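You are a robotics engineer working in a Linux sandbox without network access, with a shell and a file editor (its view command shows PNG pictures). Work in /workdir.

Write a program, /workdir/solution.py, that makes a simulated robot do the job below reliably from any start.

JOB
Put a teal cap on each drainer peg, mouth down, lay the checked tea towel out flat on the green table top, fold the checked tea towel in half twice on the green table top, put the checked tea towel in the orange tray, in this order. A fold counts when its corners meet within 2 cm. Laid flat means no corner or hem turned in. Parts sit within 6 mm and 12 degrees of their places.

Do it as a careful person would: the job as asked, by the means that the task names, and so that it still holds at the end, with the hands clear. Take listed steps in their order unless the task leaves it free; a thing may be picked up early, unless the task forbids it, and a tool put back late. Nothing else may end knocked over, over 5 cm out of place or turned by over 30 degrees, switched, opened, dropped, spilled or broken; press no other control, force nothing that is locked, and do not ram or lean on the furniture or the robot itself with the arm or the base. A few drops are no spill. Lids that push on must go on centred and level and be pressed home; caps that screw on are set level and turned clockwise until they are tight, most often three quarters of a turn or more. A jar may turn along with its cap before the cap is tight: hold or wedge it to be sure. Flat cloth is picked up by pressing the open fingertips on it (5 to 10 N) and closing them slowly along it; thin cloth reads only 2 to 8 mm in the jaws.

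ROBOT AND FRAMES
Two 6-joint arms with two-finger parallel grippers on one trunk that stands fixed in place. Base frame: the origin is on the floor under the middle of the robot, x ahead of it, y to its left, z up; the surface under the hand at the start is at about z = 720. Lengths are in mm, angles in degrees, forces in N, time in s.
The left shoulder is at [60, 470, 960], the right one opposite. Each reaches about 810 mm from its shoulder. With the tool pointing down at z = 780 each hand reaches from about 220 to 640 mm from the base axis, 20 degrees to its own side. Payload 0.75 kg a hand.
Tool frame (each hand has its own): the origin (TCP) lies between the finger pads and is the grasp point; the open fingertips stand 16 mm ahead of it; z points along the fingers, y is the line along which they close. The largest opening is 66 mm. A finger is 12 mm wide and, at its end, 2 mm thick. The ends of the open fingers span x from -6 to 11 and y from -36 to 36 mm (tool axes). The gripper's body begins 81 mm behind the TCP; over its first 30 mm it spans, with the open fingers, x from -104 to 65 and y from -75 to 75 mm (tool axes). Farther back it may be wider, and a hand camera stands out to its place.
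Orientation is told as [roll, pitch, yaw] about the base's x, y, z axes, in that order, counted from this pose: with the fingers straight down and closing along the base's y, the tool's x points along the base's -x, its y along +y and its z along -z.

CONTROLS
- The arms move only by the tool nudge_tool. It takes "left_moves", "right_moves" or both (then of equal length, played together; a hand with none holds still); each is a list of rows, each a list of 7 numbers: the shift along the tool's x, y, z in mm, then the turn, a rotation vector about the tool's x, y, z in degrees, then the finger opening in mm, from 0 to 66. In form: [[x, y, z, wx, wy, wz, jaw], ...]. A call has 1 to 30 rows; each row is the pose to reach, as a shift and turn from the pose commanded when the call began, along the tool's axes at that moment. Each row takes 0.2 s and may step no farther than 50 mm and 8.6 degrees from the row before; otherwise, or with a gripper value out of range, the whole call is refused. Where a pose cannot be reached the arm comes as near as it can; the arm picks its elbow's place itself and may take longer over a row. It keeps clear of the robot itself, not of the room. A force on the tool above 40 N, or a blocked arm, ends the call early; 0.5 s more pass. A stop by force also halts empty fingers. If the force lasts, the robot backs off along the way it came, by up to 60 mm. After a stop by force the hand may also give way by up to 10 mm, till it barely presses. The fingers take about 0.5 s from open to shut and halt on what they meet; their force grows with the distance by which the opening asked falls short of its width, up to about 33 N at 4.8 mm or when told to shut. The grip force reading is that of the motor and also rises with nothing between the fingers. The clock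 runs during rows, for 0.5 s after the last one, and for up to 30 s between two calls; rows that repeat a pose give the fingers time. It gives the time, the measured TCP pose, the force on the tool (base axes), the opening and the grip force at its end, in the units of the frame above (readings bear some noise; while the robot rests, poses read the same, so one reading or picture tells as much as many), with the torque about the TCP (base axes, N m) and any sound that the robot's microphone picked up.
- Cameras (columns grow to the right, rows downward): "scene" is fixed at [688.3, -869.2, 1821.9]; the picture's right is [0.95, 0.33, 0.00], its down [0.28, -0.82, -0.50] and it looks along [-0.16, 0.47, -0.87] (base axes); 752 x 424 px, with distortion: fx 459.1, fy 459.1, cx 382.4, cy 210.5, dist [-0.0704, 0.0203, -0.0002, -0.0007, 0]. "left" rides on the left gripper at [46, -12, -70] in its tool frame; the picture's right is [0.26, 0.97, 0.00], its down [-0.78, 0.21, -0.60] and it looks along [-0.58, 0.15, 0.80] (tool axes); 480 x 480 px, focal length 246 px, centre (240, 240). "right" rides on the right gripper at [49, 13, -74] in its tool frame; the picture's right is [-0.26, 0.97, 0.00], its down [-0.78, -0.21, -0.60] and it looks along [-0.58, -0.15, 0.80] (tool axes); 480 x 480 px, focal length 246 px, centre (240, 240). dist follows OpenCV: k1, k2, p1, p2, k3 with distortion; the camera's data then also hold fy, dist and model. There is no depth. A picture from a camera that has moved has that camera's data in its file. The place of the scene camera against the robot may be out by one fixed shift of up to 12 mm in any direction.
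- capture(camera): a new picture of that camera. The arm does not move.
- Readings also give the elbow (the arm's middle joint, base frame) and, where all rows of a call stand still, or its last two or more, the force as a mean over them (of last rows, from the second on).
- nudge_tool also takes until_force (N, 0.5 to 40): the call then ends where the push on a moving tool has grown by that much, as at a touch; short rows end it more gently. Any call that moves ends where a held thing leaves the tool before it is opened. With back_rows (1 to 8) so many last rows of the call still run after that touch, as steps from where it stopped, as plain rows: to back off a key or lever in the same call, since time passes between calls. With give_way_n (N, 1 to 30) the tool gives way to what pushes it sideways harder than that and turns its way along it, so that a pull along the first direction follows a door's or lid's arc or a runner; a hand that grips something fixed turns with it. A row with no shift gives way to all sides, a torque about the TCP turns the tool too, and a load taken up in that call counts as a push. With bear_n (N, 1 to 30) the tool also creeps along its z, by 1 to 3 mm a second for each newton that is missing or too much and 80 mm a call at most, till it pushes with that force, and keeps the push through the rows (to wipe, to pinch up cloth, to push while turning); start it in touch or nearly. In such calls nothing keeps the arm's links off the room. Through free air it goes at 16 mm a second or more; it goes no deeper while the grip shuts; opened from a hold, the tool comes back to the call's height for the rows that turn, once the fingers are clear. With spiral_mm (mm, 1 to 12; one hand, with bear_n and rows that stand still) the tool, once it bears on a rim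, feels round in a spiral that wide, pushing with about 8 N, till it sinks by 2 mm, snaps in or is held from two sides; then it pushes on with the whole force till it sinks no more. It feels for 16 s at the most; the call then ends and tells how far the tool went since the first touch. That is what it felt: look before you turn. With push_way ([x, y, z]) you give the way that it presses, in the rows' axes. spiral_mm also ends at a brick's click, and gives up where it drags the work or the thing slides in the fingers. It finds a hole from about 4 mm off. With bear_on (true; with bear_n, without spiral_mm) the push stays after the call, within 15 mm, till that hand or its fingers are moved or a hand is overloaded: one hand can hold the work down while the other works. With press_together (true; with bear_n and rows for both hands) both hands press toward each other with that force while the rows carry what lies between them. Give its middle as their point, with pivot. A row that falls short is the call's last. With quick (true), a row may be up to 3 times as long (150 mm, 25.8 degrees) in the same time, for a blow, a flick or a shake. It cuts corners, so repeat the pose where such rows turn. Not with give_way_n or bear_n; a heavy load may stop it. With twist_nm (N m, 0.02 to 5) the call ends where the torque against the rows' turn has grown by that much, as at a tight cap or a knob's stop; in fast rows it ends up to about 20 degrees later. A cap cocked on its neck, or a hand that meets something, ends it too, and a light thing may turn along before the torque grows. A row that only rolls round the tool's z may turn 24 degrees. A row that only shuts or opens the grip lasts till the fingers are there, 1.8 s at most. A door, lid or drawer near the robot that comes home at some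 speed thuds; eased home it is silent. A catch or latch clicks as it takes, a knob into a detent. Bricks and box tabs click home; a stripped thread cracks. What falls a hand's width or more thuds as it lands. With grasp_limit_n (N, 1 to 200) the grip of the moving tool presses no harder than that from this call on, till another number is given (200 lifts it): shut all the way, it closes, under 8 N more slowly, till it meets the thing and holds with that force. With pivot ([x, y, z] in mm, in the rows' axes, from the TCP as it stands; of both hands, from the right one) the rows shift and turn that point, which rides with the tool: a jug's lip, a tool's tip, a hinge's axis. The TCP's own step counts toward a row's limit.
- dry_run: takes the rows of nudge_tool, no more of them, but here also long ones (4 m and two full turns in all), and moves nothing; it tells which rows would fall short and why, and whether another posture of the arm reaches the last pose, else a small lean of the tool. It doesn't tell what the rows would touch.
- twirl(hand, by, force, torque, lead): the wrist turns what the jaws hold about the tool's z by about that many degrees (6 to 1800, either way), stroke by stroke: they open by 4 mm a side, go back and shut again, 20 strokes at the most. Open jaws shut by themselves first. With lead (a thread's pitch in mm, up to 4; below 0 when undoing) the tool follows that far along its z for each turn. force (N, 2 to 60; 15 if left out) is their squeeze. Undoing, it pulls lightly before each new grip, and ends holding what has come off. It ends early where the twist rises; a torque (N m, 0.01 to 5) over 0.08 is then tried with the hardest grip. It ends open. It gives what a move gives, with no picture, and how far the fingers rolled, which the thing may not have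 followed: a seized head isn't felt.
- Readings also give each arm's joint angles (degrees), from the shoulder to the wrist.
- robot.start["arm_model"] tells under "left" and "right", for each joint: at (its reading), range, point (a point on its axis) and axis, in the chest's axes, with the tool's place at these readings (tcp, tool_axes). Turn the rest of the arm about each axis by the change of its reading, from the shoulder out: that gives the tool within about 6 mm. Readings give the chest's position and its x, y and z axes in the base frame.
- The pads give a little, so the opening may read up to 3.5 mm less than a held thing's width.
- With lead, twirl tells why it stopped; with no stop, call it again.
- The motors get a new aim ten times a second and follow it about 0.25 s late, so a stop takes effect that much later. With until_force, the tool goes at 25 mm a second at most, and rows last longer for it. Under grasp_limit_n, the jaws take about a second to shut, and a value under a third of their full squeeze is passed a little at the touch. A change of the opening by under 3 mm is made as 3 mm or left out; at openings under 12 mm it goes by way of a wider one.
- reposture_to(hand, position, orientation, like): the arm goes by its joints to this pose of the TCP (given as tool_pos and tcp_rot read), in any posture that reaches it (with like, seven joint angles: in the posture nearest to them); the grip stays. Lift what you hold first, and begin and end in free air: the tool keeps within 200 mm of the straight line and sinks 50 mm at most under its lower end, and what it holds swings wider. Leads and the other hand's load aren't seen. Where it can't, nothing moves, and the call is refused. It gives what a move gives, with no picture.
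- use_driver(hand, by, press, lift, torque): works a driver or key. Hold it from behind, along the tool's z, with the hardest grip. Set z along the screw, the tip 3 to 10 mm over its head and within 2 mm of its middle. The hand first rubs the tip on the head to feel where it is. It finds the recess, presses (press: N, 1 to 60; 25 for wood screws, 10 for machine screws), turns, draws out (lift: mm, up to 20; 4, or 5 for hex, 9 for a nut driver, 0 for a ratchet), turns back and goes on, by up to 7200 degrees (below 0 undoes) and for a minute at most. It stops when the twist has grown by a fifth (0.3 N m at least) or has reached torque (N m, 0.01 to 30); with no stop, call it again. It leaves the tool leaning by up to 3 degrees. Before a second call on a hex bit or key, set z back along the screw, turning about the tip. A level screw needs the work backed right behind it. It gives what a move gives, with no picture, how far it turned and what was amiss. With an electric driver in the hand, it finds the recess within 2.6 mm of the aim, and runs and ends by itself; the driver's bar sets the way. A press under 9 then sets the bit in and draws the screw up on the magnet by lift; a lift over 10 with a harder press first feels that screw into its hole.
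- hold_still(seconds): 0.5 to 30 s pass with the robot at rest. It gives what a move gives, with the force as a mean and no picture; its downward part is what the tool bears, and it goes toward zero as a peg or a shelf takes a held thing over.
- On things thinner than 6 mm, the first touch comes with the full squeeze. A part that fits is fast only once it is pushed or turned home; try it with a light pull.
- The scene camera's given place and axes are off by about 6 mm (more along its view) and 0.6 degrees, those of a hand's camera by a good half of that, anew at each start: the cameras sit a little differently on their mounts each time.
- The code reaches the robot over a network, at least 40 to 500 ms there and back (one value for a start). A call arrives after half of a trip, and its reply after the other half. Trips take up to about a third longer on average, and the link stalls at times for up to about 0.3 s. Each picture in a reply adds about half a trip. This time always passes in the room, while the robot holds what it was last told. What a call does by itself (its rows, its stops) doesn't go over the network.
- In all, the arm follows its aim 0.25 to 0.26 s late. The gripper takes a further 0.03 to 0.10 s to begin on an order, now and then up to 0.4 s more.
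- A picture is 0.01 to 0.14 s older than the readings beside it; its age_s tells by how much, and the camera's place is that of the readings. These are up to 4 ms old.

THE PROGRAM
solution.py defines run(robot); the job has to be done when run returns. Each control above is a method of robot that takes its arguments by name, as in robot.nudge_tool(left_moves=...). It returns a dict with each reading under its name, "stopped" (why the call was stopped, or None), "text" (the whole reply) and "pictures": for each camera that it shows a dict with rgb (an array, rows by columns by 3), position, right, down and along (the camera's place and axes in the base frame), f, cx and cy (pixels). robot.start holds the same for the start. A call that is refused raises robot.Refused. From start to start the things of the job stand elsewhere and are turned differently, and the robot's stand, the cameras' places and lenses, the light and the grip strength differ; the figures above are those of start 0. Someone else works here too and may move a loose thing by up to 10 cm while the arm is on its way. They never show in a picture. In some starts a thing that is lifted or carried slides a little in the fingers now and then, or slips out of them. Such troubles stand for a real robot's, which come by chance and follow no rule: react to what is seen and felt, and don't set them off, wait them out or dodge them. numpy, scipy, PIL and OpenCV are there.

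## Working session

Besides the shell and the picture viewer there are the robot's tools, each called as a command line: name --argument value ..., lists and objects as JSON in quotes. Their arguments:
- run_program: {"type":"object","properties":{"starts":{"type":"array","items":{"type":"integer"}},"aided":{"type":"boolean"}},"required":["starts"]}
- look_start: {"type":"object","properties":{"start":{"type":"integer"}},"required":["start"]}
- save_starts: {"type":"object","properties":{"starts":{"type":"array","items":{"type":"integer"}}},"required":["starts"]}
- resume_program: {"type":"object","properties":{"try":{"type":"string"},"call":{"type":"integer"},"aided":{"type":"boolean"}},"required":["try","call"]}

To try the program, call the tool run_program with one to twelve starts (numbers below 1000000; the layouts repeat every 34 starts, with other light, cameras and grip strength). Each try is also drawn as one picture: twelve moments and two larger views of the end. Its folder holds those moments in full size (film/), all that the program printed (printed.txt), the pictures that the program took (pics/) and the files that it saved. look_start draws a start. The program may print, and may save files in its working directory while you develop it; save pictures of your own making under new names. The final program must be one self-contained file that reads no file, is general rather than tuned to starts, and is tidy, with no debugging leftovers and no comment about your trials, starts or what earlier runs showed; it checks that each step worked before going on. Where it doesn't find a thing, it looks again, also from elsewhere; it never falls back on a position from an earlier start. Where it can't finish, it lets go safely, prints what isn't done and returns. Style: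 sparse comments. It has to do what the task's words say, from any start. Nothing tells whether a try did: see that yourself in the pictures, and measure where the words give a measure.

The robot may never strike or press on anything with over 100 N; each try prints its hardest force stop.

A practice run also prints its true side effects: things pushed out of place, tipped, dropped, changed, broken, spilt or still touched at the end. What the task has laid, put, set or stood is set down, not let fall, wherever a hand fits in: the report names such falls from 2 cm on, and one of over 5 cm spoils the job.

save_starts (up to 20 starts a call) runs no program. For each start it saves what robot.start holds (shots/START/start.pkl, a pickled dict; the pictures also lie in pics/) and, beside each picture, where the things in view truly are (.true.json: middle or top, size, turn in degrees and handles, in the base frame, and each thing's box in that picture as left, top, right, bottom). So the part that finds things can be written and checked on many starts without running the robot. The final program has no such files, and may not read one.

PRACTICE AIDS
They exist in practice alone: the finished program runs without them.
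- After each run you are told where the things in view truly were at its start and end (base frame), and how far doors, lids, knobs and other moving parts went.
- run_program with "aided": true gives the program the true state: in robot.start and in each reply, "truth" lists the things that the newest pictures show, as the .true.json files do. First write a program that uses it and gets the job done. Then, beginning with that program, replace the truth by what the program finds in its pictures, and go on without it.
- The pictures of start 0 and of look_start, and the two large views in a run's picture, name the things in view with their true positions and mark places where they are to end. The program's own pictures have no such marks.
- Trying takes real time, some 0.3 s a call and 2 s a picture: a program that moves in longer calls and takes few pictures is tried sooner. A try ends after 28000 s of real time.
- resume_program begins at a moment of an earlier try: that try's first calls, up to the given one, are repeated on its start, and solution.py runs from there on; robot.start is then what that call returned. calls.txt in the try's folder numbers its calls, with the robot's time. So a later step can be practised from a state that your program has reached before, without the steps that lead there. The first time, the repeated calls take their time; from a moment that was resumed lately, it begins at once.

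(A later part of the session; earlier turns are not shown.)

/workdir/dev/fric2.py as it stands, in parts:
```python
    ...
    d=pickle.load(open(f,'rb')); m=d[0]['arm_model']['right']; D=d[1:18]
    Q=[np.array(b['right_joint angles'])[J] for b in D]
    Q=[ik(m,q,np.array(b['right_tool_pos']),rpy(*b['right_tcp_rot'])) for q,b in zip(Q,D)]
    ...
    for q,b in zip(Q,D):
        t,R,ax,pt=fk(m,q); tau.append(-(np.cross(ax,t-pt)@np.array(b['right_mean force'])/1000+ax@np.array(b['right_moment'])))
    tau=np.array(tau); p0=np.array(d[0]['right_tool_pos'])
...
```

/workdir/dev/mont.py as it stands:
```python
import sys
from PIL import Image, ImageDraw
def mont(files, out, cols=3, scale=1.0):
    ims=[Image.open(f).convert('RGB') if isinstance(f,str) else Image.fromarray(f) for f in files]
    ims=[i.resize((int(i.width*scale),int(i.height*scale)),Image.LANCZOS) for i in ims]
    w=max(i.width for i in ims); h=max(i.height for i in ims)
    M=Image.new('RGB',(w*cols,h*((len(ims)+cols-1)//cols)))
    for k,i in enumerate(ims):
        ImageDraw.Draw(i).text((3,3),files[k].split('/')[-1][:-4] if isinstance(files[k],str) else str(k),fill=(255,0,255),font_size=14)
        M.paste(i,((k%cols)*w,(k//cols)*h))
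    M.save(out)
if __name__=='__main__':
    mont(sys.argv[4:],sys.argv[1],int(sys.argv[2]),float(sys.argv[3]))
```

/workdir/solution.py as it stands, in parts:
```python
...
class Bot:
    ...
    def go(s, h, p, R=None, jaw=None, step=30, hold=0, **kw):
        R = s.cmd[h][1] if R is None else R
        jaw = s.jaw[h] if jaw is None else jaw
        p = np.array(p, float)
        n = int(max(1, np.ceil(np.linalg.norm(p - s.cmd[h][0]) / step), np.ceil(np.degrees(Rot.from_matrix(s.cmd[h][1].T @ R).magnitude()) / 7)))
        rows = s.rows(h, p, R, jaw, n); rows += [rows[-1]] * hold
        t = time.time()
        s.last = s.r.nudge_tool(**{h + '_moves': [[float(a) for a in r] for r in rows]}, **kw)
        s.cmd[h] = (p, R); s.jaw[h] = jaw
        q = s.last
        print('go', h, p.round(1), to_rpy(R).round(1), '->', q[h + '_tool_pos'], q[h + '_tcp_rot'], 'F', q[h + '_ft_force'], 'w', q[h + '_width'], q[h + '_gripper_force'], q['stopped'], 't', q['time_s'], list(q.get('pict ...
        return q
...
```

View /workdir/v/a.png

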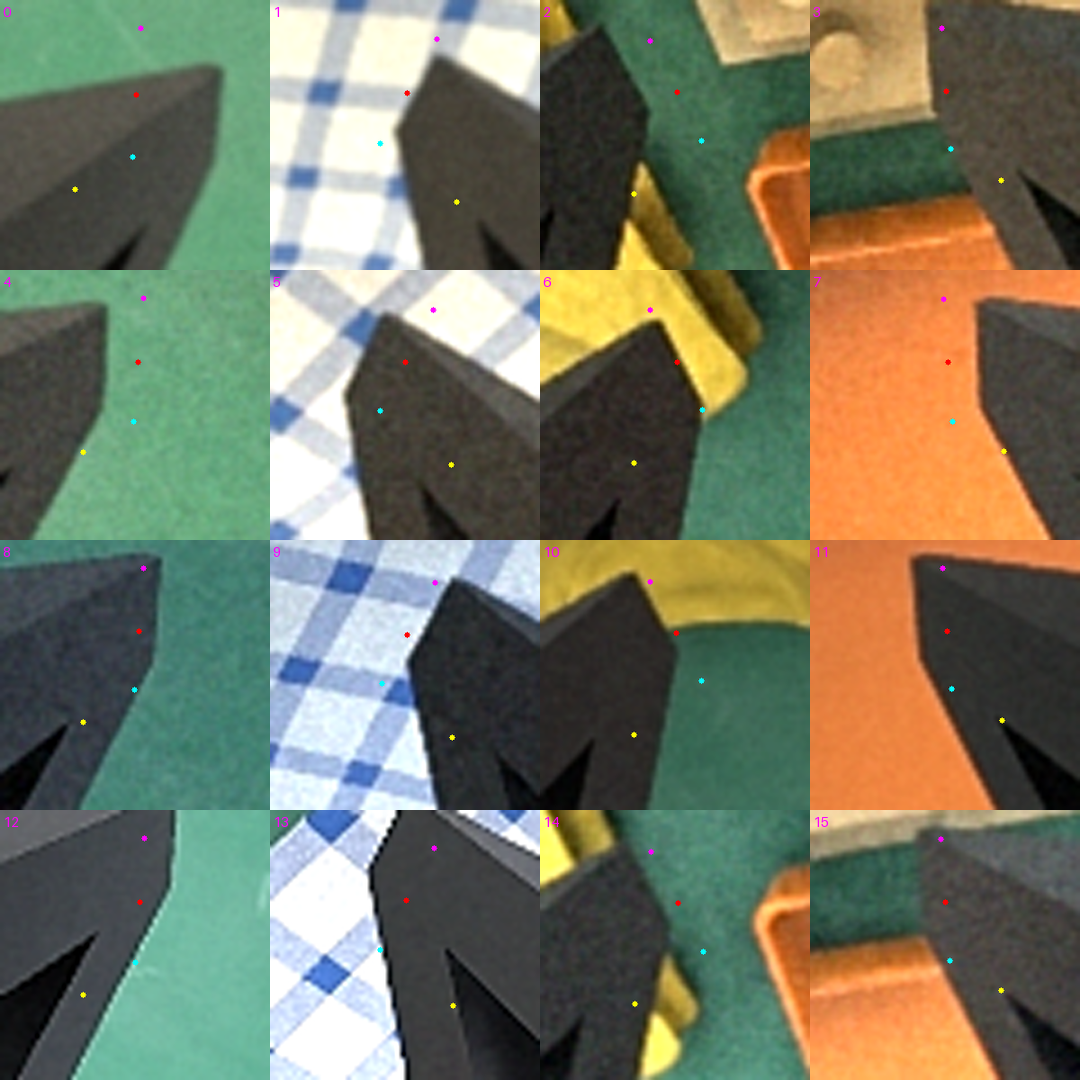

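```bash
cd /workdir; cat > dev/fing2.py <<'EOF'
import pickle,json,cv2,numpy as np,itertools
from scipy.optimize import least_squares
from scipy.spatial.transform import Rotation as Rot
from scipy.ndimage import map_coordinates
from scipy.sparse import lil_matrix
np.set_printoptions(precision=1, suppress=True, linewidth=200)
import sys; sys.path.insert(0,'dev'); from mont import mont
D=[]
for n in range(34):
    s=pickle.load(open(f'shots/{n}/start.pkl','rb'))
    for h in ('left','right'):
        p=s['pictures'][h]; m=s['arm_model'][h]; Rt=np.array(m['tool_axes']).T
        D.append((Rt.T@(p['position']-s[h+'_tool_pos']),Rt.T@np.c_[p['right'],p['down'],p['along']],np.log(cv2.GaussianBlur(p['rgb'].max(2).astype(np.float32),(0,0),.8)+15),p['rgb']))
g=np.array([5.5,-5,-22,21,14.,1.5]) # tip +x, tip -x, back -x at z=-40, back +x at z=-25, outer y there, tip thickness
def pts(g):
    L=[([g[0],g[5],16],[g[3],g[4],-25],.08,.6,12),([g[1],0,16],[g[0],0,16],.2,.8,6),([g[2],0,-40],[g[1],0,16],.1,.95,16)]
    P=[];T=[];S=[]
    for sg in (-1,1):
        for a,b,t0,t1,n in L:
            a=(np.array(a)+[0,33,0])*[1,sg,1];b=(np.array(b)+[0,33,0])*[1,sg,1]
            for t in np.linspace(t0,t1,n): P.append(a+t*(b-a));T.append((b-a)/np.linalg.norm(b-a));S.append(sg)
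    return np.array(P),np.array(T),np.array(S)
def proj(P,d,x):
    q=(P-d[0]-x[:3])@(Rot.from_rotvec(x[3:],degrees=True).as_matrix()@d[1]); return q[...,:2]/q[...,2:]*245.7+239.5
def normals(P,T,S,d,x):
    uv=proj(P,d,x);t=proj(P+T,d,x)-uv;t/=np.linalg.norm(t,axis=1)[:,None];return uv,np.c_[t[:,1],-t[:,0]]*S[:,None]
X=np.zeros((68,6));G=np.array(list(itertools.product(np.arange(-12,12.1,1.5),repeat=3)))
for rnd,k in enumerate((8,5,3,3)):
    P,T,S=pts(g);O=[]
    for i,d in enumerate(D):
        if rnd<3:
            uv,N=normals(P,T,S,d,np.zeros(6)); U=proj(P[None]-G[:,None],d,np.zeros(6))
            f=lambda U: map_coordinates(d[2],[U[...,1],U[...,0]],order=1,mode='nearest')
            sc=np.clip(f(U+2.5*N)-f(U-2.5*N),-.4,.4).mean(1); X[i]=[*G[sc.argmax()],0,0,0]
        uv,N=normals(P,T,S,d,X[i]); s=np.arange(-k,k+.1,.25);U=uv[:,None]+s[None,:,None]*N[:,None]
        v=np.exp(map_coordinates(d[2],[U[...,1],U[...,0]],order=1,mode='nearest'));gr=(v[:,4:]-v[:,:-4])/(v[:,4:]+v[:,:-4])**.5
        O.append((uv+s[gr.argmax(1)+2][:,None]*N,N))
    def res(z):
        P,_,_=pts(z[:6]);X=z[6:].reshape(-1,6)
        return np.concatenate([np.r_[((proj(P,d,x)-o[0])*o[1]).sum(1)*2,x/[4,4,4,.35,.35,.35]] for d,x,o in zip(D,X,O)])
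    m=len(P)+6;sp=lil_matrix((68*m,6+68*6));sp[:,:6]=1
    for i in range(68): sp[i*m:(i+1)*m,6+6*i:12+6*i]=1
    o=least_squares(res,np.r_[g,X.ravel()],jac_sparsity=sp,loss='soft_l1',max_nfev=25);g=o.x[:6];X=o.x[6:].reshape(-1,6)
    print(g,'mean',X.mean(0),'sd',X.std(0),'max',np.abs(X).max(0),np.median(np.abs(o.fun))/2)
print(X[[0,1,2,3,4,5,10,11,14,15,48,60]])
ims=[]
for i in (0,1,30,31,48,60):
    im=np.clip(D[i][3]*1.5,0,255).astype(np.uint8)
    for u in proj(pts(g)[0],D[i],X[i]): cv2.circle(im,tuple(np.round(u).astype(int).tolist()),1,(255,0,0),-1)
    for sg in (-1,1):
        H=np.array([[x*a,(33+y)*sg,z] for x,ys,z in ((7,(-1.5,3.5),17.5),(26,(-1.5,22),-25),(30,(-1.5,45),-45)) for y in ys for a in (-1,1)]+[[-32,(33+y)*sg,-70] for y in (-1.5,45)])
        cv2.polylines(im,[cv2.convexHull(np.round(proj(H,D[i],X[i])).astype(np.int32))],True,(0,255,255))
    ims.append(im)
mont(ims,'v/a.png',3,.9)
EOF
time python3 dev/fing2.py
```

```text
[ 10.   -3.  -14.2  21.2  -3.7  -9.8] mean [-2.1 -0.5  2.9 -0.3  0.2 -0.3] sd [3.3 5.2 6.9 1.4 1.2 2.1] max [ 9.2 16.2 19.4  3.8  3.   4.5] 0.6261518776853485
[ 11.5  -0.8 -10.7  23.7  -3.1 -10.7] mean [-0.5  0.4  1.5 -0.1  0.1  0.1] sd [2.9 4.3 5.5 1.2 0.7 0.9] max [ 7.2 10.7 15.   2.9  2.   3.9] 0.4873926591651101
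[ 11.1  -0.7 -10.5  24.4  -4.  -11.1] mean [-0.   0.3  0.5  0.   0.1 -0.1] sd [2.8 3.7 4.6 1.1 0.7 0.8] max [ 7.4 10.3 11.1  2.   2.4  3.2] 0.4420912009178013
[ 10.6  -0.8 -10.4  24.5  -3.6 -11. ] mean [-0.   0.1  0.1 -0.   0.1 -0.1] sd [2.7 4.3 4.6 1.5 0.7 1. ] max [ 7.5 10.8 13.2  2.7  2.4  4.2] 0.39583510355022455
[[  7.5   0.5 -11.1   2.4   1.3   1.6]
 [ -0.8  -0.8   2.3  -1.6  -0.1  -0.1]
 [  2.2   7.3   4.2   0.4  -0.5   0.5]
 [  2.2  -5.1   2.   -1.4   0.7  -0.8]
 [ -2.4   1.4   5.4   0.6  -0.8  -0.3]
 [ -1.9  -6.6   0.2  -2.    0.4  -1.9]
 [  2.6   4.8  -5.6   1.3  -0.4   0.1]
 [  0.1  -1.   -4.2  -1.9  -0.    0.9]
 [ -1.5  10.3   5.8   0.3  -0.2   0.6]
 [ -0.   -3.3  -1.8  -1.3   1.   -0.6]
 [  0.2   4.9  -4.3   0.9   0.    0.5]
 [  1.7   1.1  -7.4   1.4  -0.    0. ]]
real	0m17.387s
user	0m16.119s
sys	0m1.210s
```

View /workdir/v/a.png

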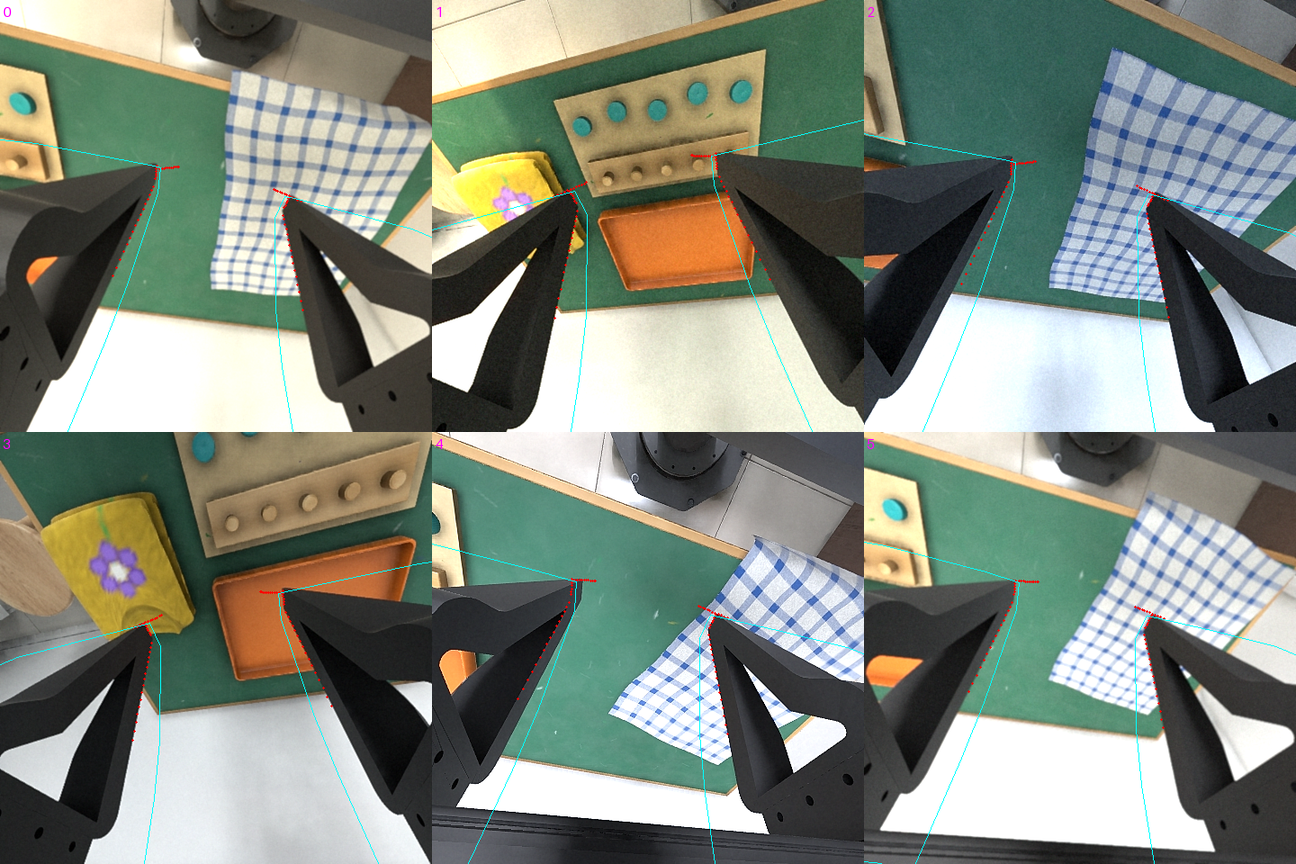

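```bash
cd /workdir; sed -i 's/^g=np.array(\[5.5,-5,-22,21,14.,1.5\])/g=np.array([6,-4,-14,14,12.,1.5])/' dev/fing2.py; sed -i 's/for rnd,k in enumerate((8,5,3,3))/for rnd,k in enumerate((12,6,3,3))/; s/((7,(-1.5,3.5),17.5),(26,(-1.5,22),-25),(30,(-1.5,45),-45))/((7.5,(-1,3.5),17),(17,(-1,16),-25),(22,(-1,45),-50))/; s/\[-32,(33+y)\*sg,-70\]/[-25,(33+y)*sg,-70]/' dev/fing2.py; python3 dev/fing2.py
```

```text
[  7.5  -2.4 -11.7  18.7   9.8   0.9] mean [-1.1  0.1 -0.7  0.1  0.   0.1] sd [2.3 3.6 3.7 1.6 0.5 0.7] max [ 6.3  9.  11.7  2.6  2.1  3.4] 0.21114976729857904
[  8.5  -1.6 -10.9  19.7   8.9   0.2] mean [-0.2  0.2 -0.6  0.1  0.   0.1] sd [2.3 3.4 3.7 1.6 0.5 0.4] max [ 7.1  7.6 11.5  2.4  1.3  1. ] 0.20304066603959686
[  8.5  -1.6 -11.   19.3  10.3   0.5] mean [-0.2 -0.  -0.3  0.  -0.   0. ] sd [2.5 3.2 3.7 1.3 0.4 0.4] max [ 7.2  7.  11.4  2.1  1.4  1.3] 0.22995705153924517
[  8.7  -1.5 -10.8  19.7   9.2  -0.1] mean [-0.1  0.  -0.6  0.  -0.   0. ] sd [2.4 3.5 3.7 1.6 0.4 0.4] max [ 7.4  7.5 11.7  2.3  1.1  1.6] 0.19933269546545507
[[  7.4  -0.9 -10.4   2.1   0.7   0.9]
 [ -1.   -1.2   2.4  -1.7  -0.4  -0.3]
 [  3.2   5.4  -3.4   1.    1.1   0.3]
 [  2.1  -4.    2.4  -1.2  -0.   -0.2]
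 [ -1.1   1.1  -2.4   2.1   0.    0.3]
 [ -2.3  -4.3   0.2  -1.5  -0.3  -0.4]
 [  1.7   5.2  -5.5   1.4   0.2   0.3]
 [  0.4  -2.5  -2.8  -1.9  -0.2  -0.3]
 [  0.6   7.5  -2.3   0.9   0.1  -0.1]
 [  0.5  -3.2  -1.   -1.3  -0.   -0.5]
 [  2.    2.9 -11.7   1.5   0.1   0.3]
 [  1.1   2.1  -7.5   1.6   0.3   0.5]]
```

View /workdir/v/a.png

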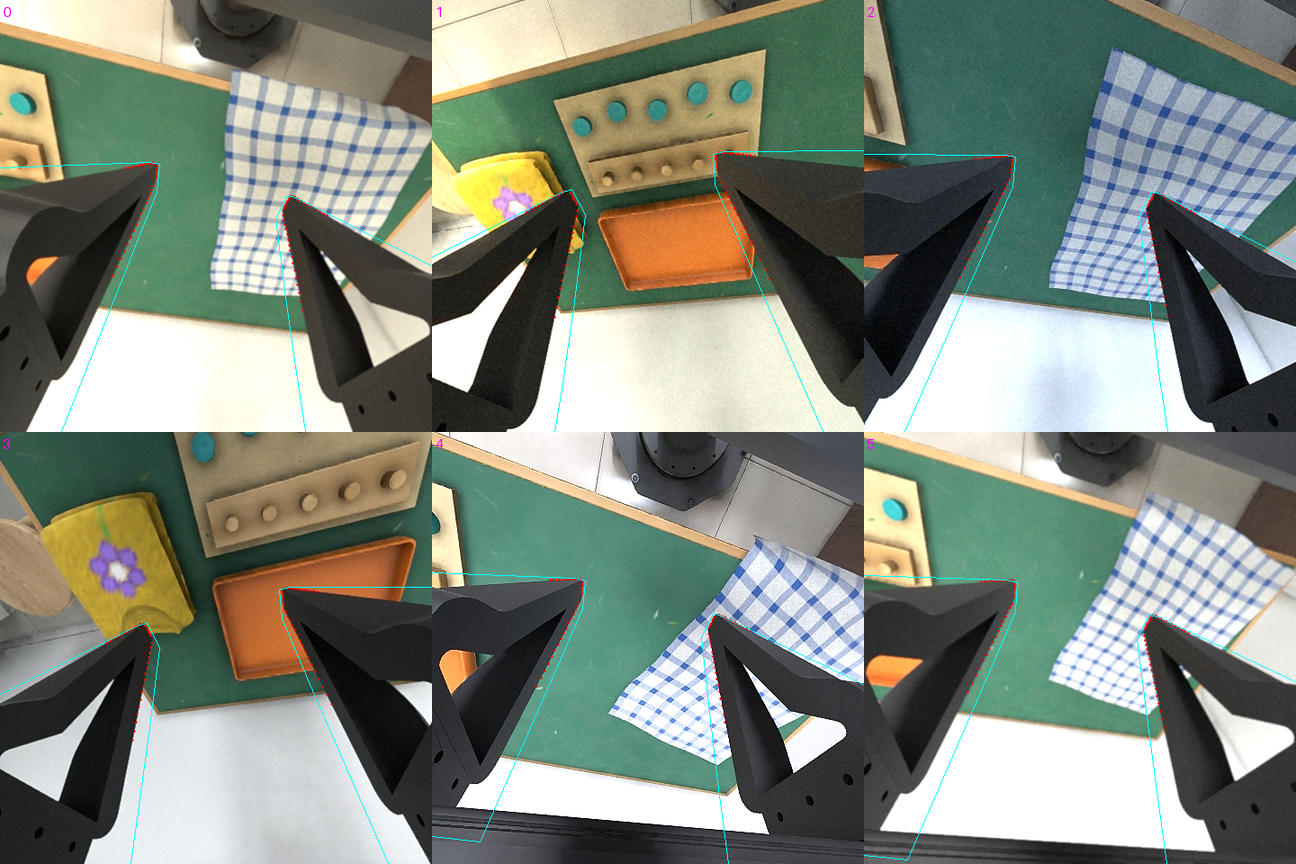

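```bash
cd /workdir; python3 - <<'EOF'
s=open('dev/fing2.py').read()
s=s.replace("g=np.array([6,-4,-14,14,12.,1.5])","g=np.array([8.5,-1.5,-11,19,10.,1,0,0]*2);g0=g.copy()")
s=s.replace("""    L=[([g[0],g[5],16],[g[3],g[4],-25],.08,.6,12),([g[1],0,16],[g[0],0,16],.2,.8,6),([g[2],0,-40],[g[1],0,16],.1,.95,16)]
    P=[];T=[];S=[]
    for sg in (-1,1):
""","""    P=[];T=[];S=[];gg=g
    for sg in (-1,1):
        g=gg[:8] if sg<0 else gg[8:]
        L=[([g[0],g[5]+g[7],16],[g[3],g[4],-25],.08,.6,12),([g[1],g[7],16],[g[0],g[7],16],.2,.8,6),([g[2],g[6],-40],[g[1],g[7],16],.1,.95,16)]
""")
s=s.replace("z[:6]","z[:16]").replace("z[6:]","z[16:]").replace("6+68*6","16+68*6").replace("sp[:,:6]","sp[:,:16]").replace("6+6*i:12+6*i","16+6*i:22+6*i").replace("o.x[:6]","o.x[:16]").replace("o.x[6:]","o.x[16:]").replace("max_nfev=25","max_nfev=60,x_scale='jac'").replace("(12,6,3,3)","(5,4,3,3)")
s=s.replace("print(g,'mean',X.mean(0)","print(g,'\\n meanL',X[::2].mean(0),'meanR',X[1::2].mean(0)")
open('dev/fing2.py','w').write(s)
EOF
python3 dev/fing2.py
```

```text
[  8.2  -1.  -18.9  17.8  17.    3.2   4.2  -0.2   8.3  -0.9 -19.   17.7  17.2   3.2   4.4  -0. ] 
 meanL [ 0.2  0.1 -0.3 -0.  -0.  -0. ] meanR [ 0.3 -0.2  0.9 -0.   0.1  0. ] sd [2.8 2.  3.6 0.2 0.2 0.4] max [ 8.4  5.9 10.9  0.7  0.5  2.1] 0.18446082670585495
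[  8.3  -1.  -20.4  17.1  19.3   3.2   4.9  -0.2   8.5  -0.9 -20.1  17.6  18.    2.9   5.   -0. ] 
 meanL [ 0.1  0.1 -0.2  0.  -0.1 -0.1] meanR [ 0.1 -0.1  0.9 -0.   0.1  0.1] sd [2.8 1.9 3.6 0.2 0.2 0.3] max [ 8.7  5.9 10.5  0.4  0.6  1.1] 0.1737690872276536
[  8.4  -1.1 -20.5  16.7  20.4   2.9   5.   -0.2   8.3  -1.  -20.4  17.3  18.6   3.2   5.1  -0. ] 
 meanL [ 0.1  0.1 -0.2  0.  -0.  -0. ] meanR [ 0.1 -0.2  0.9 -0.   0.1  0. ] sd [2.9 2.  3.6 0.2 0.2 0.2] max [ 8.6  5.8 10.6  0.4  0.7  1. ] 0.17039999321358232
[  8.2  -1.1 -20.6  16.9  19.8   3.3   5.1  -0.2   8.4  -1.  -20.4  17.3  18.5   2.7   5.1  -0. ] 
 meanL [ 0.1  0.1 -0.3  0.  -0.  -0. ] meanR [ 0.1 -0.1  0.8 -0.   0.1  0.1] sd [2.9 1.9 3.6 0.2 0.2 0.2] max [ 8.5  5.8 10.8  0.4  0.6  0.8] 0.18837850334052536
[[  8.5  -5.3  -8.5  -0.1   0.2   0.3]
 [ -1.2   2.1   3.3   0.   -0.1   0. ]
 [  4.3   3.2  -2.3  -0.1   0.6   0. ]
 [  2.6  -1.4   3.4   0.2  -0.2   0.1]
 [ -1.6  -2.8  -1.5   0.1   0.4  -0.3]
 [ -2.7  -1.7   0.6  -0.2   0.1  -0. ]
 [  2.4   2.5  -4.6   0.   -0.1  -0.1]
 [  0.7   0.7  -2.3  -0.4  -0.3   0.2]
 [  0.9   5.8  -2.   -0.    0.1  -0.4]
 [  0.8  -0.3  -0.2   0.1  -0.1  -0.1]
 [  2.5  -0.3 -10.8  -0.1  -0.1  -0.1]
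 [  1.4  -1.7  -6.6  -0.3   0.1  -0. ]]
```

```bash
cd /workdir
cat > dev/core.py <<'EOF'
"""Caps onto the drainer pegs, then the tea towel: laid flat, folded twice, put in the tray."""
import itertools

import cv2
import numpy as np
from scipy.ndimage import map_coordinates
from scipy.optimize import least_squares
from scipy.spatial.transform import Rotation

SIDES = ('left', 'right')
UP = np.array([0., 0., 1.])
TABLE_Z = 720.
TABLE_SIZE = (580., 1180.)
BOARD_Z = 728.
BOARD_SIZE = (170., 300.)
TIP = np.array([3.7, 0., 16.])
DEADBAND = np.array([.27, .35, .42, .15, .1, .25])


class Trouble(Exception):
    pass


# ---------------------------------------------------------------- geometry

def norm(v):
    return np.linalg.norm(v, axis=-1)


def unit(v):
    v = np.asarray(v, float)
    return v / np.maximum(norm(v), 1e-9)[..., None]


def heading(deg):
    return np.array([np.cos(np.radians(deg)), np.sin(np.radians(deg))])


def bearing(v):
    return np.degrees(np.arctan2(v[1], v[0]))


def wrap(deg, period=360):
    return (deg + period / 2) % period - period / 2


def across(v):
    return np.stack([-v[..., 1], v[..., 0]], -1)


def at_height(xy, z):
    xy = np.asarray(xy, float)[..., :2]
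    return np.concatenate([xy, np.broadcast_to(z, xy.shape[:-1])[..., None]], -1)


def turn(rotvec):
    return cv2.Rodrigues(np.radians(np.asarray(rotvec, float)))[0]


def rotvec(R):
    return Rotation.from_matrix(R).as_rotvec(degrees=True)


def frame(p=(0, 0, 0), R=np.eye(3)):
    T = np.eye(4)
    T[:3, :3], T[:3, 3] = R, p
    return T


def nudged(x):
    return frame(x[:3], turn(x[3:6]))


def apply(T, points):
    return np.asarray(points, float) @ T[:3, :3].T + T[:3, 3]


def shifted(T, by):
    return frame(T[:3, 3] + by, T[:3, :3])


def pose(p, yaw=0., lean=0., roll=0.):
    """Fingertip pose: the camera faces along yaw, and the fingers lean that way from the vertical."""
    return frame(p, turn([0, 0, yaw]) @ turn([0, -lean, 0]) @ turn([roll, 0, 0]) @ np.diag([-1., 1., -1.]))


def blend(A, B, t):
    R = turn(t * rotvec(B[:3, :3] @ A[:3, :3].T)) @ A[:3, :3]
    return frame(A[:3, 3] + t * (B[:3, 3] - A[:3, 3]), R)


def rectangle(place, size):
    u = heading(place[2])
    signs = np.array([[-1, -1], [1, -1], [1, 1], [-1, 1]])
    return place[:2] + (signs * size / 2) @ np.array([u, across(u)])


def depth_inside(points, corners):
    """How far points lie within a convex, counter-clockwise polygon (below 0: outside)."""
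    inward = across(unit(np.roll(corners, -1, 0) - corners))
    return ((np.asarray(points)[..., None, :2] - corners) * inward).sum(-1).min(-1)


def sample(image, uv, outside=0.):
    return map_coordinates(image, [uv[..., 1], uv[..., 0]], order=1, cval=outside)


def disc(radius):
    return cv2.getStructuringElement(cv2.MORPH_ELLIPSE, (2 * radius + 1,) * 2)


def morph(mask, op, radius):
    return cv2.morphologyEx(mask.astype(np.uint8), op, disc(radius)) > 0


def blobs(mask, least):
    count, labels, stats, _ = cv2.connectedComponentsWithStats(mask.astype(np.uint8), connectivity=4)
    order = sorted(range(1, count), key=lambda i: -stats[i, 4])
    return [labels == i for i in order if stats[i, 4] >= least]


def pixels(mask):
    return np.argwhere(mask)[:, ::-1].astype(float)


# ---------------------------------------------------------------- arms

class Arm:
    """Joint model of one arm, with the offsets that lie between its readings and the truth."""
    JOINTS = [0, 1, 3, 4, 5, 6]

    def __init__(self, side, start):
        model = start['arm_model'][side]
        chest = np.array(start['chest position'])
        self.side = side
        self.rest = np.array(model['at'])[self.JOINTS]
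        self.limits = np.array(model['range'])[self.JOINTS]
        self.axes = unit(np.array(model['axis'])[self.JOINTS])
        self.points = np.array(model['point'])[self.JOINTS] + chest
        self.tool = frame(model['tcp'] + chest, Rotation.from_matrix(np.array(model['tool_axes']).T).as_matrix())
        self.shoulder = self.points[1]
        self.error = np.zeros(15)
        self.mount_error = np.zeros(6)
        self.mount = None
        self.jaw = start[side + '_width']
        self.q = self.rest
        self.read(start)
        self.aim = self.q.copy()
        self.goal = self.tip()

    def chain(self, q):
        T, axes, points = np.eye(4), [], []
        for axis, point, angle in zip(self.axes, self.points, q - self.rest):
            axes.append(T[:3, :3] @ axis)
            points.append(apply(T, point))
            R = turn(axis * angle)
            T = T @ frame(point - R @ point, R)
        return T @ self.tool, np.array(axes), np.array(points)

    def true_tool(self, q, error=None):
        error = self.error if error is None else error
        offsets = error[:6].copy()
        if error[12:].any():
            T, _, points = self.chain(q)
            outward = unit((points[4] - self.shoulder)[:2])
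            offsets[[1, 2, 4]] += error[12:] * ((T[:2, 3] - points[[1, 2, 4], :2]) @ outward) / 300
        R = turn(error[9:12])
        return frame(self.shoulder - R @ self.shoulder + error[6:9], R) @ self.chain(q + offsets)[0]

    def tip(self, q=None):
        return self.true_tool(self.q if q is None else q) @ frame(TIP)

    def solve(self, goal, q, as_read=False):
        """Joint readings, found from q on, that bring the fingertips to the goal; None if there are none."""
        for _ in range(40):
            tool, axes, points = self.chain(q if as_read else q + self.error[:6])
            T = tool if as_read else self.tip(q)
            miss = np.r_[goal[:3, 3] - T[:3, 3], 200 * np.radians(rotvec(goal[:3, :3] @ T[:3, :3].T))]
            if norm(miss) < .05:
                inside = (q > self.limits[:, 0] + 2) & (q < self.limits[:, 1] - 2)
                return q if as_read or (inside.all() and q[2] > 10) else None
            J = np.r_[np.cross(axes, T[:3, 3] - points).T, 200 * axes.T]
            step = np.degrees(np.linalg.solve(J.T @ J + 4 * np.eye(6), J.T @ miss))
            q = q + step * min(1, 20 / np.abs(step).max())
        return None

    def read(self, reply):
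        name = self.side + '_'
        angles = np.array(reply[name + 'joint angles'])[self.JOINTS]
        T = self.chain(angles)[0]
        T[:3, 3] = reply[name + 'tool_pos']
        fine = self.solve(T, angles, as_read=True)
        self.q = angles if fine is None or np.abs(fine - angles).max() > .3 else fine
        self.width = reply[name + 'width']
        self.force = np.array(reply.get(name + 'mean force', reply[name + 'ft_force']))

    def joint_path(self, poses):
        q, path = self.q, []
        for T in poses:
            q = self.solve(T, q)
            if q is None:
                raise Trouble('the %s hand cannot reach %s' % (self.side, T[:3, 3].round()))
            path.append(q)
        return np.array(path)

    def aims(self, path):
        """Commands that lead each joint by what its friction holds it back."""
        lead, last, aims = np.clip(self.aim - self.q, -DEADBAND, DEADBAND), self.q, []
        for q in path:
            moving = np.abs(q - last) > .04
            lead = np.where(moving, np.sign(q - last) * DEADBAND, lead)
            last = np.where(moving, q, last)
            aims.append(q + lead)
        return aims

    def rows(self, aims, jaws):
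        back = np.linalg.inv(self.chain(self.aim)[0])
        steps = [back @ self.chain(q)[0] for q in aims]
        return [[*map(float, T[:3, 3]), *map(float, rotvec(T[:3, :3])), float(jaw)] for T, jaw in zip(steps, jaws)]


class Hands:
    """Moves one or both hands; poses are those of the point between the fingertips."""

    def __init__(self, robot):
        self.robot = robot
        self.arms = {side: Arm(side, robot.start) for side in SIDES}

    def __getitem__(self, side):
        return self.arms[side]

    def send(self, aims, jaws=None, free=True, **options):
        jaws = {s: (jaws or {}).get(s, [self[s].jaw] * len(aims[s])) for s in aims}
        reply = self.robot.nudge_tool(**{s + '_moves': self[s].rows(aims[s], jaws[s]) for s in aims}, **options)
        for side, arm in self.arms.items():
            arm.read(reply)
            if side in aims:
                arm.jaw = jaws[side][-1]
                arm.aim = arm.q.copy() if reply['stopped'] else aims[side][-1]
                if free:
                    arm.aim = arm.q + np.clip(arm.aim - arm.q, -2 * DEADBAND, 2 * DEADBAND)
        return reply

    def follow(self, paths, step=30., jaws=None, settle=0.):
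        """Runs the hands together through their lists of poses, easing in and out."""
        keys = {s: [self[s].tip()] + list(path) for s, path in paths.items()}
        legs = [max(max(norm(k[i + 1][:3, 3] - k[i][:3, 3]) / step,
                        norm(rotvec(k[i + 1][:3, :3] @ k[i][:3, :3].T)) / 6, 1e-3) for k in keys.values())
                for i in range(len(next(iter(keys.values()))) - 1)]
        marks = np.r_[0, np.cumsum(legs)]
        speeds = np.ones(int(np.ceil(marks[-1])) + 1)
        speeds[[0, -1]] = .5
        places = np.interp(np.cumsum(speeds) / speeds.sum() * marks[-1], marks, np.arange(len(marks)))
        aims = {}
        for side, k in keys.items():
            poses = [blend(k[min(int(t), len(legs) - 1)], k[min(int(t) + 1, len(legs))], t - min(int(t), len(legs) - 1))
                     for t in places]
            aims[side] = self[side].aims(self[side].joint_path(poses))
        for i in range(0, len(places), 30):
            part = {s: a[i:i + 30] for s, a in aims.items()}
            reply = self.send(part, {s: [w] * len(part[s]) for s, w in (jaws or {}).items()})
            astray = max(norm(self[s].tip()[:3, 3] - self[s].tip(part[s][-1])[:3, 3]) for s in part)
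            if reply['stopped'] or astray > 30:
                raise Trouble('a move was cut short: %s' % reply['stopped'])
        for side in keys:
            self[side].goal = keys[side][-1]
        if settle:
            self.settle(list(keys), settle)

    def move(self, side, goal, step=30., jaw=None, settle=0.):
        self.follow({side: [goal]}, step, None if jaw is None else {side: jaw}, settle)

    def settle(self, sides, within):
        for _ in range(5):
            aims = {}
            for arm in map(self.arms.get, sides):
                if norm(arm.tip()[:3, 3] - arm.goal[:3, 3]) > within:
                    miss = arm.joint_path([arm.goal])[0] - arm.q
                    lead = np.sign(miss) * np.maximum(np.sign(miss) * (arm.aim - arm.q), .8 * DEADBAND)
                    aims[arm.side] = [np.where(np.abs(miss) > .05, arm.q + miss + lead, arm.aim)] * 2
            if not aims:
                return
            self.send(aims)

    def set_jaws(self, widths, rows=1, free=True, **options):
        aims = {s: [self[s].aim] * (rows + 1) for s in widths}
        jaws = {s: [*np.linspace(self[s].jaw, w, rows + 1)[1:], w] for s, w in widths.items()}
        return self.send(aims, jaws, free, **options)


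# ---------------------------------------------------------------- pictures

def finger_points(local, sign, width):
    return (np.array(local, float) + [0, width / 2, 0]) * [1, sign, 1]


def finger_outline(width):
    """Points on the edges of the fingers that the hand's camera sees against the room, and their directions."""
    edges = [([8.3, 3, 16], [17.1, 19, -25], np.linspace(.08, .6, 12)),
             ([-1, 0, 16], [8.3, 0, 16], np.linspace(.2, .8, 6)),
             ([-20.5, 5, -40], [-1, 0, 16], np.linspace(.1, .95, 16))]
    points, ways = [], []
    for sign, (a, b, shares) in itertools.product((-1, 1), edges):
        a, b = finger_points([a, b], sign, width)
        points += [a + t * (b - a) for t in shares]
        ways += [-sign * unit(b - a)] * len(shares)
    return np.array(points), np.array(ways)


FINGER_HULL = [[-2, -1, 17], [9.3, -1, 17], [9.3, 4, 17], [19, 20, -25], [24, 32, -48], [22, 45, -52],
               [-29, 5, -60], [-29, 50, -60], [-25, 0, -75]]


class View:
    """One picture, with its camera's pose and its colours sorted."""

    def __init__(self, name, picture, arm=None):
        self.name, self.arm = name, arm
        self.rgb = picture['rgb']
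        axes = np.c_[picture['right'], picture['down'], picture['along']]
        self.given = frame(picture['position'], Rotation.from_matrix(axes).as_matrix())
        self.T = self.given
        self.given_f = self.f = np.array([picture['f'], picture.get('fy', picture['f'])], float)
        self.centre = np.array([picture['cx'], picture['cy']]) - .5
        self.dist = np.array(picture.get('dist', np.zeros(5)), float)
        self.hidden = np.zeros(self.rgb.shape[:2], bool)
        if arm:
            self.q, self.width = arm.q.copy(), arm.width
        self.smooth = cv2.GaussianBlur(self.rgb.astype(np.float32), (0, 0), 1.)
        self.sort_colours()

    def sort_colours(self):
        r, g, b = np.moveaxis(np.log(self.smooth + 4), -1, 0)
        self.verdant, self.cool = 2 * g - r - b, b - r
        self.bright = self.smooth.max(2)
        felt = (self.verdant > .5) & (np.abs(self.cool - .15) < .4) & (self.bright > 30)
        self.felt_bright = 80.
        if felt.sum() > 4000:
            self.cool = self.cool - np.median(self.cool[felt]) + .17
            self.felt_bright = np.median(self.bright[felt])
        self.green = (self.verdant > .4) & (np.abs(self.cool - .13) < .33) & (self.bright > 15)
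        self.teal = (self.verdant > .55) & (self.cool > .5) & (self.bright > 25)
        self.orange = (self.cool < -1.) & (self.verdant < .5) & (self.bright > 40)
        self.wood = (self.cool < -.3) & (self.cool > -1.05) & (np.abs(self.verdant - .2) < .25) & (self.bright > 40)
        self.blue = (self.cool > .22) & (self.verdant < .25) & (self.bright > .6 * self.felt_bright)

    def project(self, points, T=None, f=None):
        T = self.T if T is None else T
        local = (np.asarray(points, float) - T[:3, 3]) @ T[:3, :3]
        flat = local[..., :2] / np.maximum(local[..., 2:], 1.)
        if self.dist.any():
            k1, k2, p1, p2, k3 = self.dist
            x, y = flat[..., 0], flat[..., 1]
            r2 = np.minimum(x * x + y * y, 2.)
            tangential = np.stack([2 * p1 * x * y + p2 * (r2 + 2 * x * x), p1 * (r2 + 2 * y * y) + 2 * p2 * x * y], -1)
            flat = flat * (1 + r2 * (k1 + r2 * (k2 + r2 * k3)))[..., None] + tangential
        return flat * (self.f if f is None else f) + self.centre

    def rays(self, uv):
        flat = (np.asarray(uv, float) - self.centre) / self.f
        if self.dist.any():
            flat = cv2.undistortPoints(flat.reshape(-1, 1, 2), np.eye(3), self.dist).reshape(flat.shape)
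        return at_height(flat, 1.) @ self.T[:3, :3].T

    def ground(self, uv, z=TABLE_Z):
        rays = self.rays(uv)
        return (self.T[:3, 3] + rays * ((z - self.T[2, 3]) / np.minimum(rays[..., 2:], -1e-3)))[..., :2]

    def sees(self, points):
        ahead = (np.asarray(points) - self.T[:3, 3]) @ self.T[:3, 2] > 10
        return ahead & (sample(self.hidden.astype(np.float32), self.project(points), 1.) < .01)

    def normals(self, points, ways, T=None):
        uv = self.project(points, T)
        return uv, across(unit(self.project(points + ways, T) - uv))

    def mask_fingers(self):
        T = self.arm.mount @ nudged(self.arm.mount_error)
        mask = np.zeros(self.hidden.shape, np.uint8)
        for sign in (-1, 1):
            uv = self.project(finger_points(FINGER_HULL, sign, self.width), T)
            cv2.fillConvexPoly(mask, cv2.convexHull(np.clip(uv, -9000, 9000).astype(np.int32)), 1)
        mask[int(.86 * len(mask)):] = 1
        self.hidden = morph(mask, cv2.MORPH_DILATE, 2)


def steepest(image, uv, normals, reach):
    """Where the image rises most along each normal, and by how much."""
    steps = np.arange(-reach - .75, reach + .76, .25)
    values = sample(image, uv[:, None] + steps[:, None] * normals[:, None], np.nan)
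    rise = np.nan_to_num(values[:, 6:] - values[:, :-6], nan=-1e3)
    best = rise.argmax(1)
    inner = (best > 0) & (best < rise.shape[1] - 1) & np.isfinite(values).all(1)
    return uv + steps[best + 3][:, None] * normals, np.where(inner, rise.max(1), 0.)


# ---------------------------------------------------------------- calibration

class Rig:
    """Finds the table, the draining board and the true poses of arms and cameras from the edges they show."""
    ARM_SPREAD = [.7, .7, .7, 3, 2, 3, 4, 4, 4, .4, .4, .4, .3, .3, .3]
    MOUNT_SPREAD = [5, 5, 5, .35, .35, .35]
    SCENE_SPREAD = [10, 10, 14, .6, .6, .6, 1.]

    def __init__(self, robot, hands):
        self.robot, self.hands = robot, hands
        self.table, self.board = np.zeros(3), np.zeros(3)
        self.scene_error = np.zeros(7)
        self.views, self.finger_edges = [], {}

    def look(self, name):
        picture = self.robot.capture(camera=name)['pictures'][name]
        arm = self.hands.arms.get(name)
        view = View(name, picture, arm)
        if arm:
            view.mount = np.linalg.inv(arm.chain(view.q)[0]) @ view.given
            if arm.mount is None:
                arm.mount = view.mount
        self.place(view)
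        return view

    def place(self, view):
        view.T, view.f = self.camera(view, self.packed())
        if view.arm:
            view.mask_fingers()

    def packed(self):
        arms = [np.r_[self.hands[s].error, self.hands[s].mount_error] for s in SIDES]
        return np.r_[arms[0], arms[1], self.scene_error, self.table, self.board]

    def unpack(self, x):
        for side, part in zip(SIDES, (x[:21], x[21:42])):
            self.hands[side].error, self.hands[side].mount_error = part[:15], part[15:]
        self.scene_error, self.table, self.board = x[42:49], x[49:52], x[52:55]

    def camera(self, view, x):
        if not view.arm:
            return view.given @ nudged(x[42:48]), view.given_f * (1 + x[48] / 100)
        part = x[21 * SIDES.index(view.name):]
        return view.arm.true_tool(view.q, part[:15]) @ view.mount @ nudged(part[15:21]), view.given_f

    @staticmethod
    def lines(x):
        """Ends of the table's and the board's edges; seen from above, the green lies on their left."""
        table = at_height(rectangle(x[49:52], TABLE_SIZE), TABLE_Z)
        board = at_height(rectangle(x[52:55], BOARD_SIZE)[::-1], BOARD_Z)
        return np.r_[table, board], np.r_[np.roll(table, -1, 0), np.roll(board, -1, 0)]

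    def outline(self):
        return rectangle(self.table, TABLE_SIZE)

    def first_guess(self, view):
        felt = blobs(morph(view.green, cv2.MORPH_OPEN, 2), 1500)
        if not felt:
            return False
        spots = view.ground(pixels(np.any(felt, 0)))
        low, high = np.percentile(spots, [.1, 99.9], axis=0)
        self.table = np.r_[(low + high) / 2, 0.]
        wood = pixels(view.wood | view.teal)
        wood = wood[depth_inside(view.ground(wood), self.outline()) > 15].astype(int)
        mask = np.zeros(view.wood.shape, bool)
        mask[wood[:, 1], wood[:, 0]] = True
        for blob in blobs(morph(mask, cv2.MORPH_OPEN, 3), 1000):
            centre, size, angle = cv2.minAreaRect(view.ground(pixels(blob), BOARD_Z).astype(np.float32))
            if np.abs(np.sort(size) - BOARD_SIZE).max() < 45:
                self.board = np.r_[centre, wrap(angle + (0 if size[0] < size[1] else 90), 180)]
                return np.abs(high - low - TABLE_SIZE).max() < 90
        return False

    def fit_fingers(self, side):
        views = [v for v in self.views if v.name == side]
        arm, view = self.hands[side], views[0]
        light = np.sqrt(np.mean([np.minimum(v.bright, 140) for v in views], 0))
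        points, ways = finger_outline(view.width)
        _, normals = view.normals(points, ways, arm.mount)
        shifts = np.array(list(itertools.product(np.arange(-15, 15.1, 1.5), repeat=3)))
        uv = view.project(points - (shifts @ arm.mount[:3, :3].T)[:, None], arm.mount)
        score = np.clip(sample(light, uv + 2.5 * normals) - sample(light, uv - 2.5 * normals), -2, 2).mean(1)
        arm.mount_error = np.r_[shifts[score.argmax()], 0, 0, 0]
        uv, normals = view.normals(points, ways, arm.mount @ nudged(arm.mount_error))
        self.finger_edges[side] = view, points, steepest(light ** 2, uv, normals, 4)[0], normals

    def match_roughly(self, view, gate):
        """Pairs the wooden rims of the green with the nearest edge of the model that faces the same way."""
        soft = cv2.GaussianBlur(view.green.astype(np.float32), (0, 0), 2)
        uv = pixels(view.green & ~morph(view.green, cv2.MORPH_ERODE, 1) & ~view.hidden)[::3]
        outward = -unit(np.stack([sample(cv2.Sobel(soft, -1, *d), uv) for d in ((1, 0), (0, 1))], -1))
        wood, green = view.wood.astype(np.float32), view.green.astype(np.float32)
        keep = np.max([sample(wood, uv + d * outward) for d in (2, 3, 5)], 0) > .5
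        keep &= sample(green, uv - 5 * outward) > .5
        uv, outward = uv[keep], outward[keep]
        line, share, points, ways = self.edge_samples(view, 4)
        if not len(uv) or not len(line):
            return line[:0], share[:0], uv[:0], uv[:0]
        model, normals = view.normals(points, ways)
        gaps = norm(uv[:, None] - model) + 1e4 * (outward @ normals.T < .9)
        nearest, keep = gaps.argmin(1), gaps.min(1) < gate
        nearest = nearest[keep]
        return line[nearest], share[nearest], uv[keep], normals[nearest]

    def edge_samples(self, view, spacing):
        starts, ends = self.lines(self.packed())
        counts = (norm(ends - starts) / spacing).astype(int)
        line = np.repeat(np.arange(8), counts)
        share = np.concatenate([np.linspace(.01, .99, n) for n in counts])
        points = starts[line] + share[:, None] * (ends - starts)[line]
        keep = (points - view.T[:3, 3]) @ view.T[:3, 2] > 30
        keep &= np.abs(view.project(points) - view.centre).max(1) < 1.3 * view.centre.max()
        return line[keep], share[keep], points[keep], unit(ends - starts)[line[keep]]

    def match_finely(self, view, reach):
        line, share, points, ways = self.edge_samples(view, 3)
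        uv, normals = view.normals(points, ways)
        apart = np.diff(np.floor(np.cumsum(np.r_[0, norm(np.diff(uv, axis=0))]) / 6), prepend=-1) > 0
        found, rise = steepest(view.smooth[..., 0], uv, normals, reach)
        wood, green = view.wood.astype(np.float32), view.green.astype(np.float32)
        keep = apart & (rise > 4) & view.sees(points)
        keep &= np.max([sample(wood, found + d * normals) for d in (1.5, 2.5)], 0) > .5
        keep &= np.max([sample(green, found - d * normals) for d in (4, 8, 12)], 0) > .5
        return line[keep], share[keep], found[keep], normals[keep]

    def edge_misses(self, view, match, x):
        line, share, uv, normals = match
        starts, ends = self.lines(x)
        points = starts[line] + share[:, None] * (ends - starts)[line]
        return ((view.project(points, *self.camera(view, x)) - uv) * normals).sum(1)

    def adjust(self, matches, tolerance, rounds=2):
        spread = np.r_[(self.ARM_SPREAD + self.MOUNT_SPREAD) * 2, self.SCENE_SPREAD, 1e4, 1e4, 1., 1e4, 1e4, 1e3]
        x = self.packed()

        def finger_misses(side, x):
            view, points, uv, normals = self.finger_edges[side]
            T = view.arm.mount @ nudged(x[21 * SIDES.index(side) + 15:])
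            return 2 * ((view.project(points, T) - uv) * normals).sum(1)

        terms = [(lambda x, v=v, m=m: self.edge_misses(v, m, x), v.name, tolerance, .4 / max(tolerance, 1))
                 for v, m in zip(self.views, matches) if len(m[0])]
        terms += [(lambda x, s=s: finger_misses(s, x), s, 2., 1.) for s in self.finger_edges]
        columns = {'left': range(21), 'right': range(21, 42), 'scene': range(42, 49)}
        for _ in range(rounds):
            H, g = np.diag(spread ** -2.), x / spread ** 2
            for misses, name, scale, weight in terms:
                r = misses(x)
                J = np.zeros((len(r), len(x)))
                for i in [*columns[name], *range(49, 55)]:
                    J[:, i] = (misses(x + .01 * np.eye(len(x))[i]) - r) / .01
                w = weight ** 2 / (1 + (r / scale) ** 2)
                H, g = H + J.T @ (w[:, None] * J), g + J.T @ (w * r)
            x = x - np.linalg.solve(H, g)
        self.unpack(x)
        for view in self.views:
            self.place(view)

    def calibrate(self):
        """Fits everything to the views gathered so far; gives the usual miss of their edges in pixels."""
        for side in SIDES:
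            if side not in self.finger_edges and any(v.name == side for v in self.views):
                self.fit_fingers(side)
        for view in self.views:
            self.place(view)
        for gate in (55, 40, 25, 12):
            self.adjust([self.match_roughly(v, gate) for v in self.views], gate / 4)
        for reach in (5, 3):
            matches = [self.match_finely(v, reach) for v in self.views]
            self.adjust(matches, 1.)
        for arm in self.hands.arms.values():
            arm.goal = arm.tip()
        return [np.median(np.abs(self.edge_misses(v, m, self.packed()))) if len(m[0]) > 10 else np.inf
                for v, m in zip(self.views, matches)]
EOF
cat > dev/dbg.py <<'EOF'


# ---- development only
import os, pickle, time, sys, traceback
np.set_printoptions(precision=1, suppress=True, linewidth=200)
START = int(os.getcwd().split('start')[-1].split('_')[0]) if 'runs/' in os.getcwd() else -1
def log(*a):
    with open('log.txt', 'a') as f: print(*a, file=f)
class Spy:
    def __init__(s, robot):
        s.r = robot; s.start = robot.start; s.Refused = robot.Refused; s.n = 0; s.truth = robot.start.get('truth'); s.t = 0
        s.rec = open('rec.pkl', 'wb'); pickle.dump(('start', {}, robot.start), s.rec)
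    def __getattr__(s, name):
        def call(**kw):
            q = getattr(s.r, name)(**kw); s.n += 1
            if name == 'capture' and q.get('truth'): s.truth = q['truth']
            s.t = q.get('time_s', s.t)
            if q.get('stopped') or 'short' in q['text'] or 'sound' in q['text']:
                log('   !!', s.n, name, [l for l in q['text'].split('\n') if not l.startswith(('left_', 'right_', 'chest', 'time_s')) and 'joints allow' not in l])
            pickle.dump((name, kw, q), s.rec); s.rec.flush()
            return q
        return call
    def towel(s):
        return next((t for t in s.truth or [] if 'towel' in t['name']), None)
def save(name, im):
    cv2.imwrite(name + '.jpg', np.ascontiguousarray(im[..., ::-1]), [cv2.IMWRITE_JPEG_QUALITY, 92])
EOF
cat > build.sh <<'EOF'
#!/bin/bash
cd /workdir/dev; cat "$@" > ../solution.py; python3 -m py_compile ../solution.py; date
EOF
chmod +x build.sh
python3 - <<'EOF'
import pickle,numpy as np
P=np.array([pickle.load(open(f'/workdir/shots/{n}/start.pkl','rb'))['pictures']['scene']['position'] for n in range(34)])
print(P.round().astype(int).tolist())
EOF
```

```text
[[688, -869, 1822], [71, -1142, 1991], [534, -1370, 1784], [345, -1035, 2126], [660, -1221, 1935], [16, -1119, 1460], [191, -852, 1826], [377, -1262, 1923], [658, -1054, 1585], [361, -1442, 1684], [118, -1164, 2016], [368, -1445, 1754], [453, -1174, 1532], [627, -1073, 1634], [372, -1324, 1909], [-53, -1051, 1473], [78, -875, 1768], [489, -1267, 1972], [462, -1459, 1738], [374, -1179, 1521], [573, -1038, 1631], [668, -947, 1704], [390, -1014, 1728], [634, -1267, 1893], [662, -1119, 1579], [617, -1121, 1500], [200, -1162, 2004], [32, -1032, 1558], [642, -968, 1753], [421, -1049, 1694], [588, -958, 1772], [-368, -385, 1735], [719, -978, 1722], [106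, -1150, 2024]]
```

```bash
cd /workdir; python3 dev/mont.py v/a.png 4 .5 $(for n in 12 13 15 16 18 19 21 24 25 26 27 29 30 31 32 33; do cp shots/$n/pics/000_scene.png v/s$n.png; echo v/s$n.png; done)
```

```text
(no output)
```

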